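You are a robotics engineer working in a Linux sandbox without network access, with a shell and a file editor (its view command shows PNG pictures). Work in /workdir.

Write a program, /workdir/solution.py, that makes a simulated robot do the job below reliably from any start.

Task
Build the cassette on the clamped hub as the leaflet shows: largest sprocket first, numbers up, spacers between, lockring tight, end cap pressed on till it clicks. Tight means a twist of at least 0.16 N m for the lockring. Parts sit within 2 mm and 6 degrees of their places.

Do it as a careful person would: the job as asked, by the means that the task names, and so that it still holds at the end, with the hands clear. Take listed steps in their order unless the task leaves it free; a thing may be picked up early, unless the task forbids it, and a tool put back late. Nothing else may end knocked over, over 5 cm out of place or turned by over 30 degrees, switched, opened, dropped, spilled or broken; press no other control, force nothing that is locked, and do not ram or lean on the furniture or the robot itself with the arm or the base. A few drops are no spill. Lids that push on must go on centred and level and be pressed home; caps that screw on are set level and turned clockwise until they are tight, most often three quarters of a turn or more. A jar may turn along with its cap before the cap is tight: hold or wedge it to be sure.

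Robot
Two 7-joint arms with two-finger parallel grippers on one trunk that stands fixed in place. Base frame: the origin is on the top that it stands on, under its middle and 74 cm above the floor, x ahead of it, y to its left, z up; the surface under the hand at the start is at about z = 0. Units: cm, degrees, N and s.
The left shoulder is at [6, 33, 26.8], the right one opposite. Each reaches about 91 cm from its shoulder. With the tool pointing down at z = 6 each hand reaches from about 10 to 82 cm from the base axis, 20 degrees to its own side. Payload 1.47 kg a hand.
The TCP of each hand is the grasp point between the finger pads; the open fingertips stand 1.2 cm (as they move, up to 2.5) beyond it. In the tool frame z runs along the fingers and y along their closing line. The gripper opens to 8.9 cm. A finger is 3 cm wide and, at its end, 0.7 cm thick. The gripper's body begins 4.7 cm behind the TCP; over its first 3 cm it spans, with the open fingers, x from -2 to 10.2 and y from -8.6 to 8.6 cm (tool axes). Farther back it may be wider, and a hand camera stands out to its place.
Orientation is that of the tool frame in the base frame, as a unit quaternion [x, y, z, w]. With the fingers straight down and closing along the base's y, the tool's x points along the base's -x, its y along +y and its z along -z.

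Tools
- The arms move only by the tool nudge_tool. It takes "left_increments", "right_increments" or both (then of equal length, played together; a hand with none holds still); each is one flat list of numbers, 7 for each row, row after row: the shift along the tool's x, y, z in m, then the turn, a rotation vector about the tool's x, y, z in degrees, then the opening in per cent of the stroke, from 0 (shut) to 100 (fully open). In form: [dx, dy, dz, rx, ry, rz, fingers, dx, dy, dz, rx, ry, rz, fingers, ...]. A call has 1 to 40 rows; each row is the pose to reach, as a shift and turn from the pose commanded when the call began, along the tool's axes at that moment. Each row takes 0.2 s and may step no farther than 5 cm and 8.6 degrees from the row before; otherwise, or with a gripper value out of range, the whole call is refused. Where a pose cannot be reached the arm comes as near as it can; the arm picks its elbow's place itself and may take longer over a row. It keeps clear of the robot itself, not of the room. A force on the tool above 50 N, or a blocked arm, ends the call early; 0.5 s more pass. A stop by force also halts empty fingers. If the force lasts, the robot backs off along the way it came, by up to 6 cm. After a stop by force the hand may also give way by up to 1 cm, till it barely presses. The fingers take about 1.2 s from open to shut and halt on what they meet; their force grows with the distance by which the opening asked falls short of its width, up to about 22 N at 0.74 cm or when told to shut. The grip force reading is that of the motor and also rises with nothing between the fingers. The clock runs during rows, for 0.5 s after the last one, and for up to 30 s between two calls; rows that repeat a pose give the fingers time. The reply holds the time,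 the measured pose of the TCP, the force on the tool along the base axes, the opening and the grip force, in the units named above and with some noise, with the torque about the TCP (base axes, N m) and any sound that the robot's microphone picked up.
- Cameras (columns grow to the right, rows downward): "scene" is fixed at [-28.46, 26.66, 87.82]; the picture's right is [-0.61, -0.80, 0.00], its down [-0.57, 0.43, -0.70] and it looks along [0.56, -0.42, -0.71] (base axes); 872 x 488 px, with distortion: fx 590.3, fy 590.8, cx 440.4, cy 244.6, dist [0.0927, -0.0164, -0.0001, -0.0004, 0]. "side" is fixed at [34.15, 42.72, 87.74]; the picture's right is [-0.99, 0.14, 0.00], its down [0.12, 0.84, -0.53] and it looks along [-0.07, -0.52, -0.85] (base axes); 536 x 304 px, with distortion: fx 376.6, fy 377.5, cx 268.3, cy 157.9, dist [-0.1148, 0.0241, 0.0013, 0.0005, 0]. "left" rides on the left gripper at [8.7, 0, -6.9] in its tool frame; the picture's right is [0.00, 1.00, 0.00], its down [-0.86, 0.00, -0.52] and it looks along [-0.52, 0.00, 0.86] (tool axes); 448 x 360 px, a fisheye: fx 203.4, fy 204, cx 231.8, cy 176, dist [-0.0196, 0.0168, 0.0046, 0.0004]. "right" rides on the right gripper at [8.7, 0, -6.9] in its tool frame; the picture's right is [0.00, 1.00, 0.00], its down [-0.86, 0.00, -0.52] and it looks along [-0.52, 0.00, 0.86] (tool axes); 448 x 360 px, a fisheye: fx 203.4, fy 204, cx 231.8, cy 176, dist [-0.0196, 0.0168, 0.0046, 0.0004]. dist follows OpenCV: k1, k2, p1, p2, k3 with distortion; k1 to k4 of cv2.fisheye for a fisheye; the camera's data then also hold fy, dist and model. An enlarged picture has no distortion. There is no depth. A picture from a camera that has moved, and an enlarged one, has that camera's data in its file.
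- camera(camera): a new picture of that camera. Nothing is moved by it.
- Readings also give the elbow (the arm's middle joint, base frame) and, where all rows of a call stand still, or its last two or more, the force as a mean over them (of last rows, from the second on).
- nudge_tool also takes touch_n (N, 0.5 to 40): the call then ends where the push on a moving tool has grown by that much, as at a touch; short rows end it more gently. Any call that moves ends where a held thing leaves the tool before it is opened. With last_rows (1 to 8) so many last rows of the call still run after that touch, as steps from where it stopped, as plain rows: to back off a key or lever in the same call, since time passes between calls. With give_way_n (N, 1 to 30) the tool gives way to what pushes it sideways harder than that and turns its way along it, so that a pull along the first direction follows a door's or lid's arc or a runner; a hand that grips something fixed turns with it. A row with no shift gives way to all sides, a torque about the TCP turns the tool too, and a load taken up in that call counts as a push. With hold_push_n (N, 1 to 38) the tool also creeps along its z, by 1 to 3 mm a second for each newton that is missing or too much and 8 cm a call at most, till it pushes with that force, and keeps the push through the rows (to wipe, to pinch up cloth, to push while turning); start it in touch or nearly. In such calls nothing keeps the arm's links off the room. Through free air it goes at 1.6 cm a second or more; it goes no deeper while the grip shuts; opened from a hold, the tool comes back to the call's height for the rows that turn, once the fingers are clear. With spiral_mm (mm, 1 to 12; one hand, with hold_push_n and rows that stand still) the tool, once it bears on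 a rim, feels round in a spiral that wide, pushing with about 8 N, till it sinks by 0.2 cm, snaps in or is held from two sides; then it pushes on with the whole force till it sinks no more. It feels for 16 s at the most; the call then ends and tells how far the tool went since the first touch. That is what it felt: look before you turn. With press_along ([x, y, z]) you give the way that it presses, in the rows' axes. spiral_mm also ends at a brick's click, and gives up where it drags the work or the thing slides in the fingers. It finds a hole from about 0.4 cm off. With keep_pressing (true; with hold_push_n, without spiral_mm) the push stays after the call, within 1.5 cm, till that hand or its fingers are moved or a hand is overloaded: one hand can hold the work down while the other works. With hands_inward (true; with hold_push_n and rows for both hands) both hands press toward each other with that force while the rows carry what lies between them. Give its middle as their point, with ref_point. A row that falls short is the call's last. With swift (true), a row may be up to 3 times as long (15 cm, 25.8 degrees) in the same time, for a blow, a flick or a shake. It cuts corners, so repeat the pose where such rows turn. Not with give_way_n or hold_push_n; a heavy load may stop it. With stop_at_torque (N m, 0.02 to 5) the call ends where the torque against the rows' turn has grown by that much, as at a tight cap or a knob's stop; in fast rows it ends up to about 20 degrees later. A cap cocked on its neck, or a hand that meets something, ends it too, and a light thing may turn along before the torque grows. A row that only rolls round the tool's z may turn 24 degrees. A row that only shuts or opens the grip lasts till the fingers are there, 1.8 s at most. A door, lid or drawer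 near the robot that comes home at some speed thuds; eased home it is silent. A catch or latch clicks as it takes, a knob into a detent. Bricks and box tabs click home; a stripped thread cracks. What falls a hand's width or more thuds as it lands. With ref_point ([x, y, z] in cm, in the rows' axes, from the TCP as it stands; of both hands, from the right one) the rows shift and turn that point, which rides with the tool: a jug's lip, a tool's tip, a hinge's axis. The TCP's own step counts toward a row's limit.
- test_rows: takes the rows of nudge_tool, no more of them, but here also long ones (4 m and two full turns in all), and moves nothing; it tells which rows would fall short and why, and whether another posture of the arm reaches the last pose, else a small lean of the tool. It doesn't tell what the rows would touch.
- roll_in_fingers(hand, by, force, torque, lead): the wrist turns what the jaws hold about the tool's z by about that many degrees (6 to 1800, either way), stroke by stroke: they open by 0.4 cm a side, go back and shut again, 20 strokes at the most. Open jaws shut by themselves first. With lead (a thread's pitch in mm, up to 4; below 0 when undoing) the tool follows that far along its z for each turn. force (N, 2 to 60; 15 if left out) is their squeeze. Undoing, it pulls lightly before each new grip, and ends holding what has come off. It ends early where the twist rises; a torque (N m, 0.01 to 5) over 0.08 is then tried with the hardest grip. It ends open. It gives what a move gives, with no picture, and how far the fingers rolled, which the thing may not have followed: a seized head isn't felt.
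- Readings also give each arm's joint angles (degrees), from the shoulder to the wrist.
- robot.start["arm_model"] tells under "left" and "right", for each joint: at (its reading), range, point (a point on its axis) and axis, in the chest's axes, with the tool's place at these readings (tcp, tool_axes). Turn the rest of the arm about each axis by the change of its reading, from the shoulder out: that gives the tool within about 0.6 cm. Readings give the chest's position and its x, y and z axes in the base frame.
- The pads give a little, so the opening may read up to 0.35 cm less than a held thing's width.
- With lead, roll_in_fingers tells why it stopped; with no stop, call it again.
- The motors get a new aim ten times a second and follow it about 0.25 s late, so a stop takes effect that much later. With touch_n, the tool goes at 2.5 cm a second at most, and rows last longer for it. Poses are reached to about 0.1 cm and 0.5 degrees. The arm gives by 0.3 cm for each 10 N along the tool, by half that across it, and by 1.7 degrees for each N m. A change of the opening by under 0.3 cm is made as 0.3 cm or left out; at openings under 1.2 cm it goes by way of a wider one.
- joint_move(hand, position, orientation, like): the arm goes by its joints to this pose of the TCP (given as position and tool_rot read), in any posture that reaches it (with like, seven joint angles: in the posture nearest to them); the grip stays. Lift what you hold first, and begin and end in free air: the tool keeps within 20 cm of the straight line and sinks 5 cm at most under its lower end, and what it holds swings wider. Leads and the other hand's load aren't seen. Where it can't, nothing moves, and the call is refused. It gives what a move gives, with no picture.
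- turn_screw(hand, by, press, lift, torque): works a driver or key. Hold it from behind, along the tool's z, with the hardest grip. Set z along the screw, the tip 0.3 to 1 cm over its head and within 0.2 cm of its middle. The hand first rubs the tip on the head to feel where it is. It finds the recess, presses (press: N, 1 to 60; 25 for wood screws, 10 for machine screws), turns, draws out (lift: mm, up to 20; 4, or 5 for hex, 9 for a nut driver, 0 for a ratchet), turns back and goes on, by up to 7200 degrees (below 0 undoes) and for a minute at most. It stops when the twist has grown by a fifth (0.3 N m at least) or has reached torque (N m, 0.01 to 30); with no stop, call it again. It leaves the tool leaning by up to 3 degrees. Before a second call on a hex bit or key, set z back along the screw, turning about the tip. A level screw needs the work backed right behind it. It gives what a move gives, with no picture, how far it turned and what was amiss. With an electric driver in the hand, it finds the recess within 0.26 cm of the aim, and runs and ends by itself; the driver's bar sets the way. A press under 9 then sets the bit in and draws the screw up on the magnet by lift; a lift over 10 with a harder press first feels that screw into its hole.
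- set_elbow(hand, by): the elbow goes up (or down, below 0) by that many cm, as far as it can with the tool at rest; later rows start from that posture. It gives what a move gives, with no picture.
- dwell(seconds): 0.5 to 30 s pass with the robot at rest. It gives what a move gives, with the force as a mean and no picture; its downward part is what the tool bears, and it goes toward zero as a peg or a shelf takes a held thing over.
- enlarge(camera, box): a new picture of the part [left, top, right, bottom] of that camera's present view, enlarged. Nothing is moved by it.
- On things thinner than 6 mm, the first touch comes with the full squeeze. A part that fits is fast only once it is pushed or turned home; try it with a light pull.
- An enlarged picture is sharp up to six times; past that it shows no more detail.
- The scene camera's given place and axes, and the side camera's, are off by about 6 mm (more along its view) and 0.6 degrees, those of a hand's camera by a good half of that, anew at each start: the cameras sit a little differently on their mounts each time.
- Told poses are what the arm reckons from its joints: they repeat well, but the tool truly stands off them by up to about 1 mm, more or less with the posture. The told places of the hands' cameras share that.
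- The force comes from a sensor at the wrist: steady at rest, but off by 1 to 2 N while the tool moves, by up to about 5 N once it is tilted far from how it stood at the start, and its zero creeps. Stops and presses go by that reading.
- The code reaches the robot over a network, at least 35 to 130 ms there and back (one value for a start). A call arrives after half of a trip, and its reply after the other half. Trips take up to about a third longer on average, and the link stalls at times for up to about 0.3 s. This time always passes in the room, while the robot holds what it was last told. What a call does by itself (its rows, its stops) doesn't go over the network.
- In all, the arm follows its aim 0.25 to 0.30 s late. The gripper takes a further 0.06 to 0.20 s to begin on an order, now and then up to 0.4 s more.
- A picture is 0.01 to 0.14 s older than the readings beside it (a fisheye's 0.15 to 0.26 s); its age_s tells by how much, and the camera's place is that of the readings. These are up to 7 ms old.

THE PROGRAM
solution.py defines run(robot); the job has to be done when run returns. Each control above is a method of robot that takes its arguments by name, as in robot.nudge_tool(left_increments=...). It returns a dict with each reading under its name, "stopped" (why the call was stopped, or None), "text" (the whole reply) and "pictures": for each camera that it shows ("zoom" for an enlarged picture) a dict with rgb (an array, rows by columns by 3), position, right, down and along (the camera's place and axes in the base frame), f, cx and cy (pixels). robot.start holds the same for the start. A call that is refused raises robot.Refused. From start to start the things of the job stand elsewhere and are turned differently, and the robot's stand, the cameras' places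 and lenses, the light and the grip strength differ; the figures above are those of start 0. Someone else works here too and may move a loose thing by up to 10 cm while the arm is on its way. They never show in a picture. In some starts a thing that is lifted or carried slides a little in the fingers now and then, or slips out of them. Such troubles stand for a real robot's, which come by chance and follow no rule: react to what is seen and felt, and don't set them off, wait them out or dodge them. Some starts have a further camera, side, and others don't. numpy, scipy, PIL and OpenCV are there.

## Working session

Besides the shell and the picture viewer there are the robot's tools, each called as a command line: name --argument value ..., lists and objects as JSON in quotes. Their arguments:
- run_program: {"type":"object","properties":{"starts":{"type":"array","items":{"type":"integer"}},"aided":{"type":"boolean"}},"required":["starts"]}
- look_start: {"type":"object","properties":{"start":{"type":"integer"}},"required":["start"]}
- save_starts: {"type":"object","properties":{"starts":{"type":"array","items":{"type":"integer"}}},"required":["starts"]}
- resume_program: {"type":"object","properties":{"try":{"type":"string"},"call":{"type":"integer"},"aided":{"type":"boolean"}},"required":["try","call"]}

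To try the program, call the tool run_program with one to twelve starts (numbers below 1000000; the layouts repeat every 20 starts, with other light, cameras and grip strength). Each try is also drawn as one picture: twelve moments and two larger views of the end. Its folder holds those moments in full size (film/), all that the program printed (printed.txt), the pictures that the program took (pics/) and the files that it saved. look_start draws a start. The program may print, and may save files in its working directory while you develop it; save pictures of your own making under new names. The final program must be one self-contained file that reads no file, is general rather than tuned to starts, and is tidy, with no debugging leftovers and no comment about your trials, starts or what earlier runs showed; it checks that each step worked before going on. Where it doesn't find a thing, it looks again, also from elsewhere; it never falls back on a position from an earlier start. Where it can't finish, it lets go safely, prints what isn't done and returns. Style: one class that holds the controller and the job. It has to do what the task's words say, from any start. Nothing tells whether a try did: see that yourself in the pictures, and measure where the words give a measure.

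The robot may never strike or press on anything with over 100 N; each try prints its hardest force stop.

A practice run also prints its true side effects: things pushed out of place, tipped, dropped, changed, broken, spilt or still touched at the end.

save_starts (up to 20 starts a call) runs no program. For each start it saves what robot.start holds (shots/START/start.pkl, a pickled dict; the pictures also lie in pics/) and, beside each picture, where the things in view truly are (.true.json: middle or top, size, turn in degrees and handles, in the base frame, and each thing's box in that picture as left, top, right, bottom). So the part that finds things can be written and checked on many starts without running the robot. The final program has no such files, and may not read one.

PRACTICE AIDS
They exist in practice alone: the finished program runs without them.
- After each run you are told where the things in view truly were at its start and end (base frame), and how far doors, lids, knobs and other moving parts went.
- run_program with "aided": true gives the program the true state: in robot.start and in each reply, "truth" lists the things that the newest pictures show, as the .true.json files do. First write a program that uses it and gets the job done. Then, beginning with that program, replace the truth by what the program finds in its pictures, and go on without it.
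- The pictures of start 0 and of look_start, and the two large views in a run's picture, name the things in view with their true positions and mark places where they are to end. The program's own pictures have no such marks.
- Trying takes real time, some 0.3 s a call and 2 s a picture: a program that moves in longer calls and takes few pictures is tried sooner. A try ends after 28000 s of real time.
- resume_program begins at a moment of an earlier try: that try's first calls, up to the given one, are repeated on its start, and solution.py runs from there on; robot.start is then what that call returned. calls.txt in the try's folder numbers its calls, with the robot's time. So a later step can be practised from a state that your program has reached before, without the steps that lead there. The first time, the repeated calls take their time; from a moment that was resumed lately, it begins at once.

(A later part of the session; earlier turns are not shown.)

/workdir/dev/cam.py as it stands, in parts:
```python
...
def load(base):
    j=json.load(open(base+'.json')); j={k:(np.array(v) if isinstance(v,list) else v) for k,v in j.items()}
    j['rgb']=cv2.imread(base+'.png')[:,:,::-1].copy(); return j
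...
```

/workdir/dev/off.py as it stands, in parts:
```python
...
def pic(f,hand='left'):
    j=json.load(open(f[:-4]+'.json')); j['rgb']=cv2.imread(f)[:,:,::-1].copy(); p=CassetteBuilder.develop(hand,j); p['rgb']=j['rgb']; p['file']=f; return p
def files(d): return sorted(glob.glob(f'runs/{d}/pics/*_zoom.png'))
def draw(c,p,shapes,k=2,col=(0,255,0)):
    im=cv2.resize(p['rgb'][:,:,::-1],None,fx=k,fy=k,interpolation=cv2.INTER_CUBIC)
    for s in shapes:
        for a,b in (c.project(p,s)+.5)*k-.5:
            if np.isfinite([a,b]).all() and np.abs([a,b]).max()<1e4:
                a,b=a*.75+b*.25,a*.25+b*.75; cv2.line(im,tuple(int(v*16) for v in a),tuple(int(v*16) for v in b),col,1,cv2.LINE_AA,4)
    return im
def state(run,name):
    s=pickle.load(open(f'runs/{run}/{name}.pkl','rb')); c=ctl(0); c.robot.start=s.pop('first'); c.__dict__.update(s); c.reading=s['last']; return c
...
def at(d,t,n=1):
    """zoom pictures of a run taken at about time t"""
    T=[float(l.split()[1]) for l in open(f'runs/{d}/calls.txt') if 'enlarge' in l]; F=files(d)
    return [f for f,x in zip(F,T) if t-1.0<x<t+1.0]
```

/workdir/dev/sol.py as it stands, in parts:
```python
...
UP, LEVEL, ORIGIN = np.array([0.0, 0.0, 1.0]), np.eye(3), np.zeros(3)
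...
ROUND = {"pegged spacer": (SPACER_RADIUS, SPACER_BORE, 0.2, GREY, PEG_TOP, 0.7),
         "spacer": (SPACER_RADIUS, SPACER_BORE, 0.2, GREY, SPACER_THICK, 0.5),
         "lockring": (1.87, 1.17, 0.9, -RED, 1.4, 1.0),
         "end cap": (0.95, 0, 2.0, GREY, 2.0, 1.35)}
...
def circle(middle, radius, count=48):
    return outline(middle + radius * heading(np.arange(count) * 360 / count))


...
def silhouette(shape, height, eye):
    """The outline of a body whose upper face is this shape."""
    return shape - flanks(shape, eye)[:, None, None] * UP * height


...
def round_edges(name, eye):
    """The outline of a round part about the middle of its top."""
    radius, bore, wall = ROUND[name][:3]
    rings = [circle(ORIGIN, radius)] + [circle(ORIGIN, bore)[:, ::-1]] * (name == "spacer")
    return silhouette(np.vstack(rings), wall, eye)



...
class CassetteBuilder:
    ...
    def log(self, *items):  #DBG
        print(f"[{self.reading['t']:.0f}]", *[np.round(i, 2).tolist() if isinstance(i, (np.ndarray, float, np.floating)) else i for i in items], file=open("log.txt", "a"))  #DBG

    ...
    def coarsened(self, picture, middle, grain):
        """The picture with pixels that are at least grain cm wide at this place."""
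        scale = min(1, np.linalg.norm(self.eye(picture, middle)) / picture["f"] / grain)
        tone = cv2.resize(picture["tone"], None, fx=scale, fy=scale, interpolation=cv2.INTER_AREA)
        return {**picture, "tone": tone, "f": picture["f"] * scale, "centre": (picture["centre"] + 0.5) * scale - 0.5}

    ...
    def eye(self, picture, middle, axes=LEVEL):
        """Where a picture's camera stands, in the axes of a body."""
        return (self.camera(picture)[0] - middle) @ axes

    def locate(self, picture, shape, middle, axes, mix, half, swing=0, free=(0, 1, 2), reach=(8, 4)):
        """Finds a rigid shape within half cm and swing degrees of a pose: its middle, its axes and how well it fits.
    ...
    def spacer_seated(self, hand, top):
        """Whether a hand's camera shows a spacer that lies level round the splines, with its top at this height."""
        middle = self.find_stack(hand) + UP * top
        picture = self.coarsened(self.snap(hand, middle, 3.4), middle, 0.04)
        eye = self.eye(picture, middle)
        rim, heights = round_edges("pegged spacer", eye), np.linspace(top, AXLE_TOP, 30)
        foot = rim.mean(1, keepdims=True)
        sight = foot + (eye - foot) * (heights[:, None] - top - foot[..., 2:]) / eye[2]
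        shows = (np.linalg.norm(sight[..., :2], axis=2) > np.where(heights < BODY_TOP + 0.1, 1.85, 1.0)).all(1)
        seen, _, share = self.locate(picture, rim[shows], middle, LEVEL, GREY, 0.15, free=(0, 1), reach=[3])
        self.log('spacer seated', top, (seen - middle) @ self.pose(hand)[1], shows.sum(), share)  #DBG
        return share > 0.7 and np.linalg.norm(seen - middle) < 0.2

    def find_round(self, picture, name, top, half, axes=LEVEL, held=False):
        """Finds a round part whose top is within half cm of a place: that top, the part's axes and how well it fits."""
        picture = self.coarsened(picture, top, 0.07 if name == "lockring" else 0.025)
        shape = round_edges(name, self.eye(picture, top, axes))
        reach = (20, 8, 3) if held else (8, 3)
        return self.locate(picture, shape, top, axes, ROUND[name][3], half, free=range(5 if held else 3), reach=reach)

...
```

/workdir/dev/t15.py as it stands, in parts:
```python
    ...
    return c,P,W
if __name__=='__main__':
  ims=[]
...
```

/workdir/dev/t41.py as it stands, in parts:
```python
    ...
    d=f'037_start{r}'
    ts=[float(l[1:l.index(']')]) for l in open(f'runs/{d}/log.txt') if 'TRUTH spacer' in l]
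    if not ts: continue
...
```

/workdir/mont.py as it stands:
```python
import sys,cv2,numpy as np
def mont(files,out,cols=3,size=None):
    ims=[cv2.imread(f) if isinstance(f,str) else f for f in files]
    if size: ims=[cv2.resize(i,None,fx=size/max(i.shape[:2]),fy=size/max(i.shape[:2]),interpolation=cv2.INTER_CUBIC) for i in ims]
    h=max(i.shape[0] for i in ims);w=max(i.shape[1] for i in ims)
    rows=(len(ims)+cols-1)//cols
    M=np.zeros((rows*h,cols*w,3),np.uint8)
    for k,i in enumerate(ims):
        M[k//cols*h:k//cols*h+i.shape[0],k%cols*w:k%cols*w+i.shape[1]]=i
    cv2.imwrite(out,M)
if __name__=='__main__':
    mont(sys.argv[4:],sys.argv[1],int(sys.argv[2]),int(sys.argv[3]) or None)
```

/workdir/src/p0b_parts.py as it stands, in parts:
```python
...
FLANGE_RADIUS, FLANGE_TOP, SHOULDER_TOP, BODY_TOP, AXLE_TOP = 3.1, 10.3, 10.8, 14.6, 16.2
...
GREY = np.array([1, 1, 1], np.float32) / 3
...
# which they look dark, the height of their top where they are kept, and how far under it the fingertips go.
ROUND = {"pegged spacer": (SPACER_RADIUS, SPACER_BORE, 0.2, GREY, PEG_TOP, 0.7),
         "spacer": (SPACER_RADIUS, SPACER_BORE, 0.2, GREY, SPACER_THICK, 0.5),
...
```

```bash
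cd /workdir; cat > dev/t42.py <<'P'
from off import *
import re
def samples():
    out=[]
    for d in sorted(glob.glob('runs/042_*')):
        d=d[5:]; L=open(f'runs/{d}/log.txt').read().split('\n'); F=files(d)
        T=[float(l.split()[1]) for l in open(f'runs/{d}/calls.txt') if 'enlarge' in l]
        hand=None
        for i,l in enumerate(L):
            if '] glide' in l: hand=l.split()[2]
            if 'spacer seated' in l and i+1<len(L) and 'VERDICT' in L[i+1]:
                t=float(l[1:l.index(']')]); w=L[i+1].split(); st=[float(x) for x in re.findall(r'-?\d+\.\d+',L[i-1])]
                f=[f for f,x in zip(F,T) if t-.6<x<t+2.2]
                out.append(dict(run=d,t=t,hand=hand,top=float(l.split()[3]),share=float(l.split()[-1]),dz=float(w[4]),tilt=float(w[6]),f=f,stack=st))
    return out
S=samples(); pickle.dump(S,open('dev/sp.pkl','wb'))
if __name__=='__main__':
    print(len(S),np.bincount([len(s['f']) for s in S]))
    sel=[s for s in S if s['run'].endswith('200') and s['share']<.7 and abs(s['dz'])<.1][:4]+[s for s in S if s['tilt']>10][::23][:4]
    ims=[]
    for s in sel:
        c=state(s['run'],'left20'); p=pic(s['f'][1],s['hand']); m=c.axis[s['hand']]+np.array(s['stack'][:3])*[.5,.5,1]+UP*s['top']
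        print(s['run'],s['t'],s['top'],s['share'],s['dz'],s['tilt'],s['stack'],p['rgb'].shape)
        im=draw(c,p,[round_edges('pegged spacer',c.eye(p,m))+m],1); ims.append(cv2.resize(im,(380,380)))
    cv2.imwrite('v/a.png',np.vstack([np.hstack(ims[:4]),np.hstack(ims[4:8])]))
P
python3 dev/t42.py; grep -h "in hand spacer" runs/042_*/log.txt | python3 -c "
import sys,re,numpy as np
V=np.array([[float(x) for x in re.findall(r'-?\d+\.\d+',l)] for l in sys.stdin]); print(len(V),np.percentile(V,[1,10,50,90,99],axis=0).round(2)); print(V[np.abs(V[:,:3]).max(1)>.25].round(2).tolist())"; grep -h LOST runs/042_*/log.txt | cut -c1-80; grep -A1 -B3 -m1 TROUBLE runs/042_start213/log.txt | cut -c1-200
```

```text
268 [  0   0 268]
042_start200 203.0 11.24 0.68 -0.01 0.0 [-0.02, -0.01, 0.0, 0.58] (448, 448, 3)
042_start200 680.0 12.98 0.61 -0.04 0.0 [0.05, -0.04, 0.08, 0.38] (448, 448, 3)
042_start200 807.0 13.41 0.68 -0.08 0.0 [0.0, -0.07, 0.06, 0.42] (448, 448, 3)
042_start200 926.0 13.84 0.59 -0.02 0.0 [-0.01, -0.03, -0.03, 0.36] (448, 448, 3)
042_start200 386.0 12.1 0.25 2.03 45.0 [-0.02, 0.01, -0.07, 0.53] (448, 448, 3)
042_start210 303.0 11.67 0.32 2.46 45.0 [0.07, -0.0, 0.02, 0.41] (448, 448, 3)
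042_start213 1122.0 11.24 0.24 3.2 19.0 [0.05, 0.03, 0.01, 0.54] (448, 448, 3)
042_start215 805.0 13.41 0.46 1.52 50.0 [0.03, 0.07, 0.04, 0.43] (448, 448, 3)
159 [[-1.100e-01 -1.300e-01 -3.900e-01 -5.650e+00 -1.031e+01  6.800e-01]
 [-5.000e-02 -6.000e-02 -1.100e-01 -2.050e+00 -2.190e+00  8.100e-01]
 [ 0.000e+00 -1.000e-02 -3.000e-02  6.000e-02  8.000e-02  8.800e-01]
 [ 5.000e-02  5.000e-02  2.000e-02  2.440e+00  1.930e+00  9.200e-01]
 [ 1.400e-01  1.200e-01  7.000e-02  1.841e+01  6.970e+00  9.300e-01]]
[[0.01, -0.04, -0.37, 0.98, 3.59, 0.91], [0.2, 0.1, -0.56, -0.71, 0.65, 0.88], [-0.08, 0.01, -0.42, -1.28, -0.56, 0.91]]
[297] glide left [25.91, -4.02, 20.5] err [0.0, 0.1, 0.0] w 5.52 F [0.4, 0.1, -0.1]  []
[298] stack [0.05, -0.15, 0.17] 0.5
[298] spacer seated 11.24 [-0.21, 0.04, 0.0] 28 0.32
[298] TROUBLE spacer 1 the spacer is not on the hub
[298] jm left [36.6, 3.56, 24.57] [-57.08, 9.59, 111.71, 116.79, -21.99, 77.01, 32.9] dq 0.32 None
```

View /workdir/v/a.png

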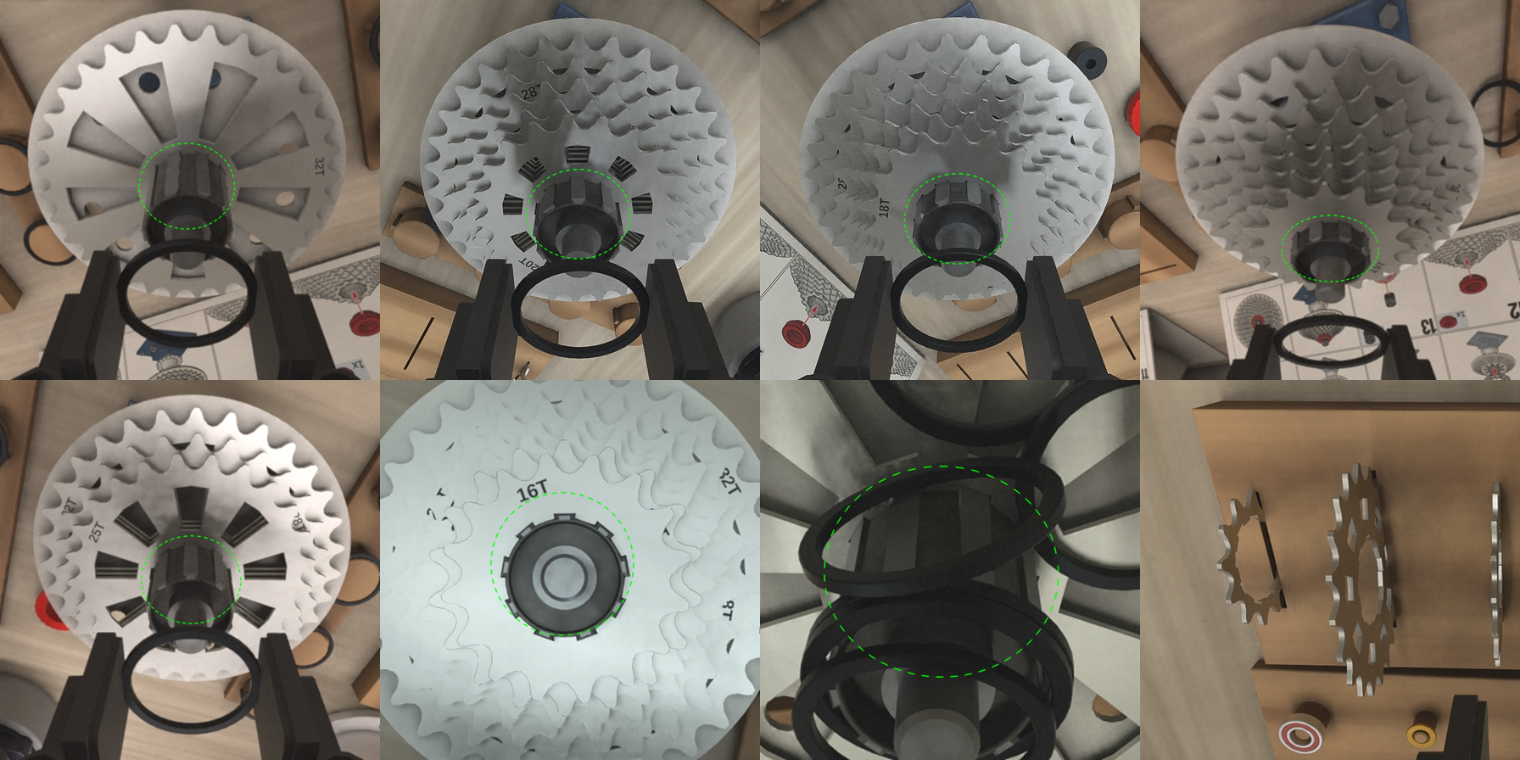

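```bash
cd /workdir; grep -n -B3 -A3 " 203\.[0-9] s" runs/042_start200/calls.txt | head -14; ls runs/042_start200/pics | grep -c zoom.png; grep -c enlarge runs/042_start200/calls.txt; ls runs/042_start200/pics | grep png | sed -n '28,42p' | tr '\n' ' '; grep enlarge runs/042_start200/calls.txt | sed -n '22,36p' | awk '{printf "%s ",$1}'
```

```text
150
150
161_zoom.png 174_zoom.png 175_zoom.png 181_zoom.png 182_zoom.png 183_left.png 189_zoom.png 196_zoom.png 197_zoom.png 198_left.png 205_zoom.png 221_zoom.png 225_zoom.png 249_zoom.png 262_zoom.png 134 146 147 152 153 160 166 167 174 189 192 214 226 227 232 
```

```bash
cd /workdir; sed -i "s|^def files(d): .*|def files(d): return sorted(glob.glob(f'runs/{d}/pics/*_zoom.png'),key=lambda f:int(os.path.basename(f).split('_')[0]))|" dev/off.py; python3 dev/t42.py >/dev/null
```

```text
(no output)
```

View /workdir/v/a.png

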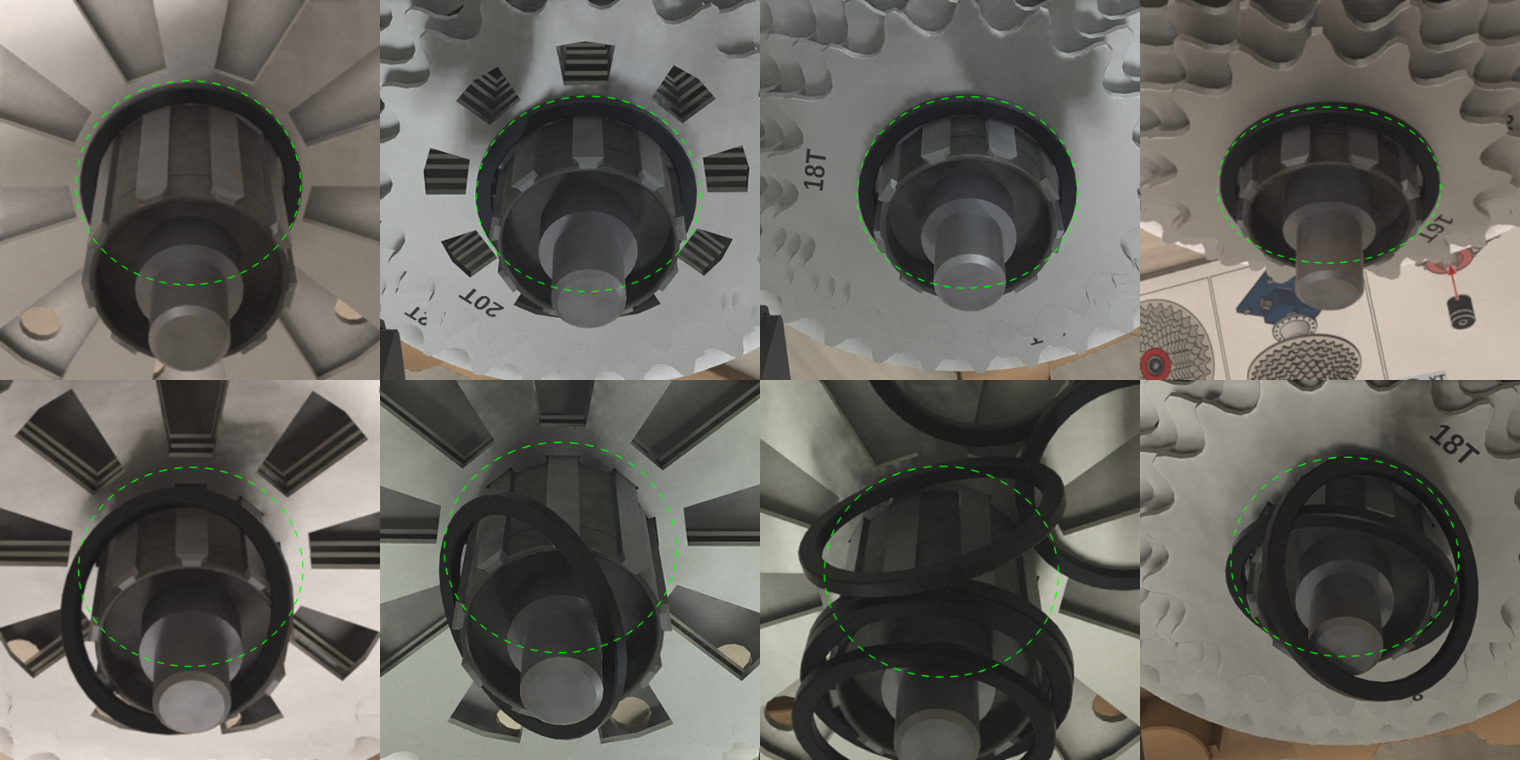

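```bash
cd /workdir; cat > dev/t43.py <<'P'
from off import *
S=pickle.load(open('dev/sp.pkl','rb')); C={}
def run(s,R,free,grain):
    if s['run'] not in C: C[s['run']]=state(s['run'],'left20')
    c=C[s['run']]
    if 'p' not in s: s['p']=pic(s['f'][1],s['hand'])
    top=s['top']; middle=c.axis[s['hand']]+np.array(s['stack'][:3])*[.5,.5,1]*(s['stack'][3]>.25)+UP*top
    picture=c.coarsened(s['p'],middle,grain); eye=c.eye(picture,middle)
    rim,heights=silhouette(circle(ORIGIN,R),.255,eye),np.linspace(top,AXLE_TOP,30); foot=rim.mean(1,keepdims=True)
    sight=foot+(eye-foot)*(heights[:,None]-top-foot[...,2:])/eye[2]
    shows=(np.linalg.norm(sight[...,:2],axis=2)>np.where(heights<BODY_TOP+.1,1.85,1.0)).all(1)
    if shows.sum()<5: return 0,9,shows.sum()
    seen,_,share=c.locate(picture,rim[shows],middle,LEVEL,GREY,.15,free=free,reach=[3])
    return share,np.linalg.norm((seen-middle)[:2]),seen[2]-middle[2]
good=[s for s in S if abs(s['dz'])<.1 and s['tilt']<2]
bad=[s for s in S if s['tilt']>2 and s['dz']>.5 or s['dz']<-.3 and s['share']<.6]
print(len(good),len(bad))
for R,free,grain in ((2.1,(0,1),.04),(2.07,(0,1),.04),(2.05,(0,1),.04),(2.06,(0,1),.03),(2.06,(0,1),.05)):
    g=np.array([run(s,R,free,grain) for s in good]); b=np.array([run(s,R,free,grain) for s in bad])
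    print(R,free,grain,'good',np.sort(g[:,0])[:5],np.median(g[:,0]),'off',g[:,1].max().round(2),'bad',np.sort(b[:,0])[-6:],[(bad[i]['run'][-3:],bad[i]['t']) for i in np.argsort(b[:,0])[-3:]])
P
python3 dev/t43.py
```

```text
36 207
2.1 (0, 1) 0.04 good [0.61 0.62 0.62 0.64 0.68] 0.7931034482758621 off 0.08 bad [0.61 0.68 0.71 0.71 0.75 0.79] [('214', 618.0), ('215', 846.0), ('201', 888.0)]
2.07 (0, 1) 0.04 good [0.82 0.89 0.89 0.9  0.93] 1.0 off 0.09 bad [0.67 0.68 0.71 0.71 0.71 0.93] [('214', 618.0), ('216', 1014.0), ('201', 888.0)]
2.05 (0, 1) 0.04 good [0.71 0.79 0.79 0.81 0.82] 0.9642857142857143 off 0.12 bad [0.67 0.68 0.68 0.71 0.71 0.93] [('214', 618.0), ('216', 1014.0), ('201', 888.0)]
2.06 (0, 1) 0.03 good [0.71 0.79 0.82 0.82 0.89] 1.0 off 0.1 bad [0.61 0.62 0.64 0.64 0.68 0.93] [('214', 618.0), ('216', 1014.0), ('201', 888.0)]
2.06 (0, 1) 0.05 good [0.82 0.86 0.86 0.93 0.93] 1.0 off 0.11 bad [0.7  0.71 0.71 0.71 0.75 0.93] [('214', 618.0), ('214', 944.0), ('201', 888.0)]
```

```bash
cd /workdir; python3 - <<'P'
import glob,re
tot=0; out=[]
for d in sorted(glob.glob('runs/042_*')):
    L=open(d+'/log.txt').read().split('\n'); cur=None; clean=True
    for l in L:
        if 'TROUBLE' in l: clean=False
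        if 'STEP' in l: cur=[] if 'spacer' in l else None; name=l.split()[-1]
        if cur is not None:
            if 'BIAS' in l: cur=None; continue
            if '] thread' in l: cur.append(float(re.findall(r'-?\d+\.\d+',l)[2]))
            if 'VERDICT' in l:
                if cur and abs(float(l.split()[4]))<.45: out.append((d[-3:],name,cur))
                cur=None
print(len(out)); print([o for o in out if o[2][0]>.55]); print(sorted(round(o[2][0],2) for o in out))
P
cat > dev/t44.py <<'P'
from off import *
import sol
D=[]
for d in sorted(glob.glob('runs/037_*')):
    d=d[5:]
    if not os.path.exists(f'runs/{d}/rec.pkl'): continue
    c=state(d,'a')
    for r in pickle.load(open(f'runs/{d}/rec.pkl','rb')):
        if r.get('ok'): D.append((c,r,pic(at(d,r['t']-.5)[0],r['hand'])))
print(len(D))
for Ro,Ri,wall in ((2.1,1.8,.2),(2.08,1.78,.255),(2.075,1.785,.255),(2.07,1.8,.255),(2.07,1.78,.255)):
    sol.ROUND['spacer']=(Ro,Ri,wall,GREY,.255,.5); out=[]
    for c,r,p in D:
        P,ax=r['hi']; top,part,share=c.find_round(p,'spacer',P+ax@r['offset'],.3,ax@r['held'],True)
        off=(top-P)@ax; pt,at_=r['true']; b=(pt+at_@off-(r['axis_hi']+c.axis[r['hand']])/2)@at_
        out.append([*b[:2],off[2]-r['offset'][2],share])
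    out=np.array(out); out=out[np.abs(out[:,0])<.4]; print(Ro,Ri,wall,len(out),np.median(out,0).round(3),out.std(0).round(3))
P
python3 dev/t44.py
```

```text
35
[('204', '3', [2.22, 2.17, 2.17, 1.94, 0.69, 0.48]), ('214', '5', [2.11, 1.39, 0.73, 0.48]), ('217', '3', [2.61, 0.46])]
[0.25, 0.29, 0.29, 0.29, 0.3, 0.3, 0.3, 0.31, 0.31, 0.31, 0.31, 0.31, 0.31, 0.32, 0.32, 0.32, 0.33, 0.33, 0.33, 0.33, 0.34, 0.34, 0.35, 0.37, 0.41, 0.47, 0.47, 0.49, 0.49, 0.52, 0.55, 0.55, 2.11, 2.22, 2.61]
33
2.1 1.8 0.2 24 [-0.07 -0.03 -0.    0.88] [0.1  0.06 0.01 0.03]
2.08 1.78 0.255 23 [ 0.   -0.02 -0.1   0.59] [0.08 0.06 0.03 0.03]
2.075 1.785 0.255 23 [-0.   -0.02 -0.1   0.66] [0.08 0.06 0.02 0.06]
2.07 1.8 0.255 24 [-0.02 -0.03 -0.08  0.86] [0.11 0.06 0.01 0.05]
2.07 1.78 0.255 23 [ 0.02 -0.02 -0.12  0.65] [0.08 0.06 0.02 0.04]
```

```bash
cd /workdir; ls; wc -l src/*; cat mk.sh; cat src/p0_head.py src/p0b_parts.py
```

```text
__pycache__
dev
emb.sh
last.sh
lg.sh
mk.sh
mont.py
pics
runs
shots
solution.py
src
src_036
src_old1
start0
tools_dump.py
v
   45 src/p0_head.py
   23 src/p0b_parts.py
   66 src/p1_util.py
   79 src/p1b_shapes.py
   45 src/p2_init.py
  151 src/p3_arm.py
  191 src/p4_move.py
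   74 src/p5_pic.py
   87 src/p6_fit.py
  159 src/p7_find.py
  105 src/p8_survey.py
  270 src/p9_plate.py
  193 src/pa_ring.py
   60 src/pb_job.py
 1548 total
#!/bin/bash
cd /workdir; cat src/p*.py > dev/sol.py; cat dev/sol.py "$@" > solution.py; python3 -m py_compile solution.py
"""Builds a nine-speed cassette on a clamped hub.

Sprockets are pinched by their faces and fed onto the splines from the side while the other hand's camera watches
from above. Spacers, lockring and end cap are taken by their rims and lined up with the carrying hand's own camera.
Lengths are in cm and angles in degrees; a pose is a pair (position, rotation matrix) in the base frame.
"""
from contextlib import suppress
from functools import partial
from itertools import islice

import cv2
import numpy as np
from scipy.optimize import least_squares, linear_sum_assignment
from scipy.spatial.transform import Rotation

HANDS = ("left", "right")
OTHER = {"left": "right", "right": "left"}
UP, LEVEL, ORIGIN = np.array([0.0, 0.0, 1.0]), np.eye(3), np.zeros(3)
STROKE, NO_LOAD = 8.9, np.zeros((0, 4))

# The right arm with all joints at zero, from the foot of its column; the left arm is its mirror image.
FOOT = np.array([6.0, -33.0, 0.0])
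JOINT_POINTS = [(0, 0, 26.8), (0, 0, 26.8), (0, 0, 56.1), (5.25, 0, 56.1), (-2.5, 0, 90.35), (-2.5, 0, 90.35),
                (-10.1, 0, 100.05)]
JOINT_AXES = [(0, 0, 1), (0, 1, 0)] * 3 + [(0, 0, 1)]
JOINT_RANGE = np.array([(-175, 175), (-116, 118), (-175, 175), (-3, 181), (-175, 175), (-95, 178), (-175, 175)], float)
ZERO_TCP = (-10.1, 0, 115.03)
ZERO_TOOL = np.diag([-1.0, -1.0, 1.0])
REST = np.array([-35, -40, 0, 115, 0, 105, 0], float)
CAMERA_PLACE = np.array([8.7, 0.0, -6.9])
CAMERA_AXES = np.array([[0, 1, 0], [-0.8555, 0, -0.5178], [-0.5178, 0, 0.8555]]).T

# Balls that wrap the robot: (link, x, y, z, radius) for an arm, (x, y, z, radius) for a gripper and the mast.
ARM_BALLS = np.array([
    (1, 0, 0, 21, 5.3), (1, 0, -1, 27, 5.8),
    (2, 0, 8.5, 26.8, 5.6), (2, 0, 9, 33, 5.2), (2, 0, 6, 39.5, 5.2), (2, 0, 0.5, 42.5, 5.2), (3, 0, 0, 49, 4.9),
    (3, 5.25, 0.5, 56.1, 5.2), (4, 5.25, -8, 56.1, 5), (4, 1, -8.5, 61.5, 4.8), (4, -2.5, -6, 67, 4.8),
    (4, -2.5, -0.5, 69, 4.8), (5, -2.5, 0, 75, 4.4), (5, -2.5, -2, 81, 4.4), (5, -2.5, -7, 84.5, 4.2),
    (5, -2.5, -7, 90.35, 4.4), (6, -2.5, 0.5, 90.35, 4.5), (6, -10.1, 0, 89, 4.5), (6, -10.1, 0, 95, 4.3)])
GRIPPER_BALLS = np.array([(0, 0, -15.5, 4.3), (0, 0, -11.5, 4.4), (0, 2.2, -7.6, 3.3), (0, -2.2, -7.6, 3.3),
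                          (9.1, 0, -8.2, 2.1), (5.5, 0, -10.5, 1.2), (-4.2, 0, -10, 2.7)])
COLUMNS = [(np.array([6.0, y, 8.5]), UP, 6.4, 8.5) for y in (33, -33)]
MAST_BALLS = np.array([(0, 0, 2, 4.8), (3.5, 0, 8.5, 3.2), (-1, 0, 8.5, 3.4), (-8, 0, 8.5, 3.4), (-18, 0, 74, 5),
                       (-19, 0, 82, 7), (-15, 0, 90, 9)] + [(1.24 - 0.26 * z, 0, z, 2.8) for z in range(13, 70, 4)])

# The plates in their order: teeth (0 for the spoke guard) and outer radius.
PLATES = [(0, 7.1)] + [(n, 0.635 / np.sin(np.pi / n) + 0.22) for n in (32, 28, 25, 22, 20, 18, 16, 14, 12)]
PLATE_THICK, SPLINE_PITCH, FIRST_SMALL = 0.18, 40, 6
FEED_BEARINGS, FEED_DEPTH, TWISTS = range(50, 101, 10), 13.8, (0, 0, 1.5, -1.5, 3, -3)
RACK_HALF, RACK_TOP, SLOT_FLOOR, SLOT_PITCH = (11.55, 5.65), 2.0, 0.6, 4.83
SPACER_RADIUS, SPACER_BORE, SPACER_THICK, PEG_RADIUS, PEG_TOP = 2.1, 1.8, 0.255, 1.72, 2.85
FLANGE_RADIUS, FLANGE_TOP, SHOULDER_TOP, BODY_TOP, AXLE_TOP = 3.1, 10.3, 10.8, 14.6, 16.2

# Mixes of the logarithms of red, green and blue.
GREY = np.array([1, 1, 1], np.float32) / 3
BLUE = np.array([-1, 0, 1], np.float32)
RED = np.array([1, -0.5, -0.5], np.float32)
EITHER = np.array([GREY, BLUE])

# The round parts: outer radius, radius of the hole that shows, height of the wall that shows, the mix of colours in
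# which they look dark, the height of their top where they are kept, and how far under it the fingertips go.
ROUND = {"pegged spacer": (SPACER_RADIUS, SPACER_BORE, 0.2, GREY, PEG_TOP, 0.7),
         "spacer": (SPACER_RADIUS, SPACER_BORE, 0.2, GREY, SPACER_THICK, 0.5),
         "lockring": (1.87, 1.17, 0.9, -RED, 1.4, 1.0),
         "end cap": (0.95, 0, 2.0, GREY, 2.0, 1.35)}
SPACER_BIAS = np.array([0.07, 0.02, 0])
LOCKRING_SET, LOCKRING_TIGHT, CAP_HOME = 15.9, 15.3, 16.7
```

```bash
cd /workdir; cat src/pa_ring.py src/pb_job.py
```

```text
    # ------------------------------------------------------------------ round parts

    @staticmethod
    def rim_track(name, top, lean, bearing):
        """The way to take a round part by its rim; leaning fingers hold it near their lower edge."""
        axes = turn(upright(bearing)[:, 1], lean) @ upright(bearing)
        along, high, aside = axes[:, 2], axes[:, 0] * np.sign(axes[2, 0]), min(1, abs(lean) / 25)
        tips = top + UP * ((1.5 - aside) * high[2] - ROUND[name][5]) + high * aside
        grasp = tips - along * finger_reach(2 * ROUND[name][0])
        return [(grasp + p, axes) for p in (-along * 8, -along * 4, ORIGIN, UP * 1.5, UP * 1.5 - along * 4)]

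    def take_round(self, name, tops):
        """Takes the handiest of some round parts, striking it from the list; gives the hand and its pose in the tool."""
        radius = ROUND[name][0]
        for leans in ([0], [0, 15, -15, 25, -25, 35, -35, 45, -45]):
            holds = [(n, lean, b) for n in range(len(tops)) for lean in leans for b in range(0, 360, 20)]
            tracks = [self.rim_track(name, tops[n], lean, b) for n, lean, b in holds]
            if min(self.costs(hand, tracks, 2 * radius + 1).min() for hand in HANDS) < 150:
                break
        beside = [any(0 < np.linalg.norm(top - tops[n]) < 7 and abs(unit(top - tops[n]) @ track[0][1][:, 1]) > 0.7
                      for top in tops) for (n, _, _), track in zip(holds, tracks)]
        extra = 4 * np.abs([lean for _, lean, _ in holds]) + 40 * np.array(beside)
        hand, best = self.send(tracks, 2 * radius + (1 if "spacer" in name else 1.6), extra)
        n, lean, bearing = holds[best]
        guess = tops.pop(n)
        self.glide(hand, tracks[best][1:2])
        picture = self.snap(hand, guess, radius + 2)
        for rise in (0, 1, 2, -1.3, -2.6):
            top, _, share = self.find_round(picture, name, guess + rise * UP, 1.3 + 0.3 * abs(rise))
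            self.log('take', name, hand, lean, bearing, top, top - guess, share)  #DBG
            if share > 0.55 and abs(top[2] - guess[2] - rise) < 0.6 and top[2] > ROUND[name][2] - 0.4:
                break
        else:
            raise RuntimeError(f"the {name} is not where it was seen")
        track = self.rim_track(name, top, lean, bearing)
        self.pick(hand, track, 2 * radius - 0.22, 2 * radius + 0.2)
        grasp, axes = track[2]
        self.load[hand] = np.array([[*(top - grasp - UP * ROUND[name][2] / 2) @ axes, radius + 0.4]])
        return hand, (top - grasp) @ axes, axes.T

    def round_in_hand(self, hand, name, offset, held):
        """Where a round part sits in the fingers: the middle of its top and its axes, in the tool frame."""
        p, axes = self.pose(hand)
        picture = self.snap(hand, p + axes @ offset, ROUND[name][0] + 1.3)
        top, part, share = max((self.find_round(picture, name, p + axes @ offset, 1.0, turn(axes[:, 1], tilt) @ axes @ held, True)
                                for tilt in (0, 15, -15)), key=share_of)
        self.log('in hand', name, 'slide', (top - p) @ axes - offset, np.degrees(part[:2, 2]), share)  #DBG
        if share < 0.45:
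            raise RuntimeError(f"the {name} does not show in the fingers")
        return (top - p) @ axes, axes.T @ part

    def set_round(self, hand, name, offset, held, start, rest, force):
        """Lines a held round part up with the hub, its top at the height start, and lowers it toward the height rest.

        It is let go once it is within 0.3 cm of that, or as near as the fingertips allow.
        """
        above = AXLE_TOP + ROUND[name][4] * (name != "spacer") + 1.9
        turns = [turn(UP, b) @ held.T for b in range(0, 360, 20)]
        tracks = [[(level(self.axis[hand], z) - a @ offset, a) for z in (above + 2.5, above, rest)] for a in turns]
        self.glide(hand, tracks[self.go(hand, tracks)][1:2])
        self.placed.add(name)
        for n in range(4):
            offset, held = self.round_in_hand(hand, name, offset, held)
            axis, axes = self.find_stack(hand), self.pose(hand)[1]
            tilt = np.degrees(np.cross(axes @ held[:, 2], UP))
            axes = turn(tilt, np.linalg.norm(tilt) > 3) @ axes
            goal = rest
            if name == "spacer":
                tips = axes[2] @ (UP * finger_reach(self.width(hand)) - offset) - 1.5 * abs(axes[2, 0])
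                goal, axis = rest - SPACER_THICK - tips, axis - axes @ SPACER_BIAS
                axis = axis + self.miss()  #DBG
            self.glide(hand, [(level(axis, z) - axes @ offset, axes) for z in (above - 0.8, start)], rest=0, step=1.5)
            if self.thread(hand, offset, level(axis, goal - 0.3), axes, goal + 0.3, force) or n == 3:
                break
            self.glide(hand, [(level(axis, above) - axes @ offset, axes)], step=1.5)
        self.let_go(hand, 2 * ROUND[name][0] + 0.9)
        self.glide(hand, [(level(self.aim[hand][0], 20.5), axes)])

    def miss(self):  #DBG
        return 0  #DBG

    def centre_spacer(self, hand, top, bearings):
        """Closes the jaws loosely round a spacer that hangs on the splines, so that it is centred and drops."""
        self.park(OTHER[hand])
        self.grip(hand, 7)
        low = max(top - 0.1, BODY_TOP - 1.5) + finger_reach(2 * SPACER_RADIUS)
        tracks = self.hub_tracks(hand, (22, 20.5, low), bearings)
        _, (high, axes), _ = tracks[self.go(hand, tracks)]
        self.glide(hand, [(high, axes)])
        p = self.find_stack(hand) + UP * low
        self.glide(hand, [(p, axes)], touch_n=4)
        self.grip(hand, 2 * SPACER_RADIUS + 0.2)
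        self.glide(hand, [(p + axes[:, 1] * aside, axes) for aside in (0.14, -0.14, 0)], step=0.06, touch_n=6)
        self.grip(hand, 5.5)
        self.glide(hand, [(high, axes)])

    def fit_spacer(self, k):
        hand, top = self.nearer_hand(), seat(k) + PLATE_THICK / 2 + SPACER_THICK
        if "spacer" not in self.placed:
            views = map(self.pegged_spacers, islice(self.viewpoints(), 3))
            known, self.spacers = self.spacers or next(filter(None, views), []), []
            hand, offset, held = self.take_round("pegged spacer", known) if known else self.take_loose("spacer")
            self.spacers = known
            self.set_round(hand, "spacer", offset, held, 15.3, top, 5)
            if self.spacer_seated(hand, top):
                return self.placed.remove("spacer")
        for n in range(5):
            if n == 3:
                self.press(hand, top, 3.9)
            self.centre_spacer(hand, top, range(80 * n, 80 * n + 60, 20))
            if self.spacer_seated(hand, top):
                return self.placed.remove("spacer")
        self.placed.remove("spacer")
        raise RuntimeError("the spacer is not on the hub")

    def take_loose(self, name):
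        """Finds a round part on the bench and takes it."""
        for picture in self.viewpoints():
            found = [self.find_round(picture, name, guess, 1.0) for guess in self.loose_guesses(picture, name)[:5]]
            self.log('loose', name, [(np.round(f[0], 1).tolist(), round(f[2], 2)) for f in found])  #DBG
            for top, _, share in sorted(found, key=share_of, reverse=True):
                if share > 0.7:
                    sight = top - self.camera(picture)[0]
                    rise = ROUND[name][4] - top[2]
                    if abs(rise) < 6:
                        return self.take_round(name, [top + sight * rise / sight[2]])
        raise RuntimeError(f"the {name} is not to be seen")

    def twist_held(self, hand):
        """The twist in N m that the gripped lockring bears when the fingers try to turn it on."""
        self.grip(hand, 0)
        slack, twists = self.reading[hand + "_moment"][2], []
        for _ in range(4):
            p, axes = self.aim[hand]
            self.glide(hand, [(p, turn(UP, -2) @ axes)], spin=1, rest=2)
            twists.append(self.reading[hand + "_moment"][2] - slack)
        self.grip(hand, 5.2)
        self.log('twists', np.array(twists))  #DBG
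        return np.median(twists)

    def lockring_there(self, hand):
        """Whether jaws that stand open round the lockring's place meet it when they close."""
        self.grip(hand, 2.8)
        there = self.width(hand) > 3.3
        self.grip(hand, 5.2)
        return there

    def fit_lockring(self):
        hand, just_set = self.nearer_hand(), "lockring" not in self.placed
        if just_set:
            hand, offset, held = self.take_loose("lockring")
            self.set_round(hand, "lockring", offset, held, 17.0, LOCKRING_SET, 6)
        self.park(OTHER[hand])
        self.grip(hand, 5.2)
        tracks = self.hub_tracks(hand, (22, 20, 17))
        track = tracks[self.go(hand, tracks)]
        self.glide(hand, track[1:2])
        axis, axes = self.find_stack(hand), track[0][1]
        for n in range(5):
            tips = level(axis, max(LOCKRING_SET - 0.2 * n, LOCKRING_TIGHT + 0.1) - 0.7)
            self.glide(hand, [(tips + UP * finger_reach(3.8), axes)], opening=5.2, touch_n=5)
            if n == 0 and not just_set and not self.lockring_there(hand):
                self.placed.remove("lockring")
                raise RuntimeError("the lockring is not on the hub")
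            reply = self.robot.roll_in_fingers(hand=hand, by=720, lead=1.0, torque=0.22)
            self.take_in(hand, reply)
            self.log('roll', reply['fingers rolled'], reply['stopped'], reply['text'].split('strokes')[1][:150], self.pose(hand)[0])  #DBG
            axes = upright(bearing_of(self.aim[hand][1][:, 0]))
            if reply["fingers rolled"] < 715 or n == 4:
                self.glide(hand, [(tips + UP * finger_reach(3.8), axes)], opening=5.2, touch_n=5)
                if self.twist_held(hand) > 0.185:
                    break
        else:
            raise RuntimeError("the lockring does not come tight")
        self.shift(hand, 4 * UP)
        if self.press(hand, LOCKRING_TIGHT, 2.5) > 0.2:
            raise RuntimeError("the lockring is tight but not down on the sprockets")

    def fit_cap(self):
        hand = self.nearer_hand()
        if "end cap" not in self.placed:
            hand, offset, held = self.take_loose("end cap")
            self.heard = ""
            self.set_round(hand, "end cap", offset, held, 18.6, CAP_HOME + 0.6, 14)
        for force in (24, 30, 36):
            height = self.press(hand, CAP_HOME, 0.3, force)
            if height < 0.25 and ("snap" in self.heard or "click" in self.heard):
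                return
            if height < -0.3:
                self.placed.remove("end cap")
                raise RuntimeError("the end cap is not on the axle")
        raise RuntimeError("the end cap does not click home")

    # ------------------------------------------------------------------ the job

    def clear_hands(self):
        """Draws both hands clear of the work and puts down whatever they hold."""
        for hand in sorted(HANDS, key=lambda hand: not self.opening[hand]):
            with suppress(RuntimeError, self.robot.Refused):
                if not self.opening[hand] and self.clearance(hand, self.joints(hand))[0] < 2:
                    self.shift(hand, 5 * UP, step=1.5)
                    self.log('lifted clear')  #DBG
                if not self.opening[hand] and hand in self.source:
                    self.put_back(hand)
            with suppress(RuntimeError, self.robot.Refused):
                self.back_off(hand)
                self.park(hand)
        self.carried = None

    def persist(self, name, step):
        """Tries a step until it has worked; tells whether it did."""
        for attempt in range(6):
            try:
                self.log('STEP', name)  #DBG
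                step()
                return True
            except (RuntimeError, self.robot.Refused) as trouble:
                print(f"{name}: {trouble}")
                self.log('TROUBLE', name, trouble)  #DBG
                self.on_trouble()  #DBG
                self.clear_hands()
        return False

    def on_trouble(self):  #DBG
        pass  #DBG

    def steps(self):
        steps = [("survey", self.survey)]
        for k, (teeth, _) in enumerate(PLATES):
            steps.append((f"{teeth}-tooth sprocket" if teeth else "spoke guard", partial(self.fit_plate, k)))
            if 0 < k < len(PLATES) - 1:
                steps.append((f"spacer {k}", partial(self.fit_spacer, k)))
        return steps + [("lockring", self.fit_lockring), ("end cap", self.fit_cap)]

    def build(self):
        steps = self.steps()
        while steps and self.persist(*steps[0]):
            steps.pop(0)
            self.checkpoint(len(steps))  #DBG
        self.clear_hands()
        print("Not done: " + ", ".join(name for name, _ in steps) if steps else "The cassette is built.")

    def checkpoint(self, n):  #DBG
        import pickle  #DBG
        d = {k: v for k, v in self.__dict__.items() if k not in ('robot', 'reading', 'log', 'wide')}  #DBG
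        d['last'] = {k: v for k, v in self.reading.items() if k not in ('pictures', 'truth')}  #DBG
        d['first'] = {**d['last'], 'pictures': {h: {**self.robot.start['pictures'][h], 'rgb': np.zeros((360, 448, 0), np.uint8)} for h in HANDS}}  #DBG
        pickle.dump(d, open(f'left{n}.pkl', 'wb'))  #DBG


def run(robot):
    CassetteBuilder(robot).build()
```

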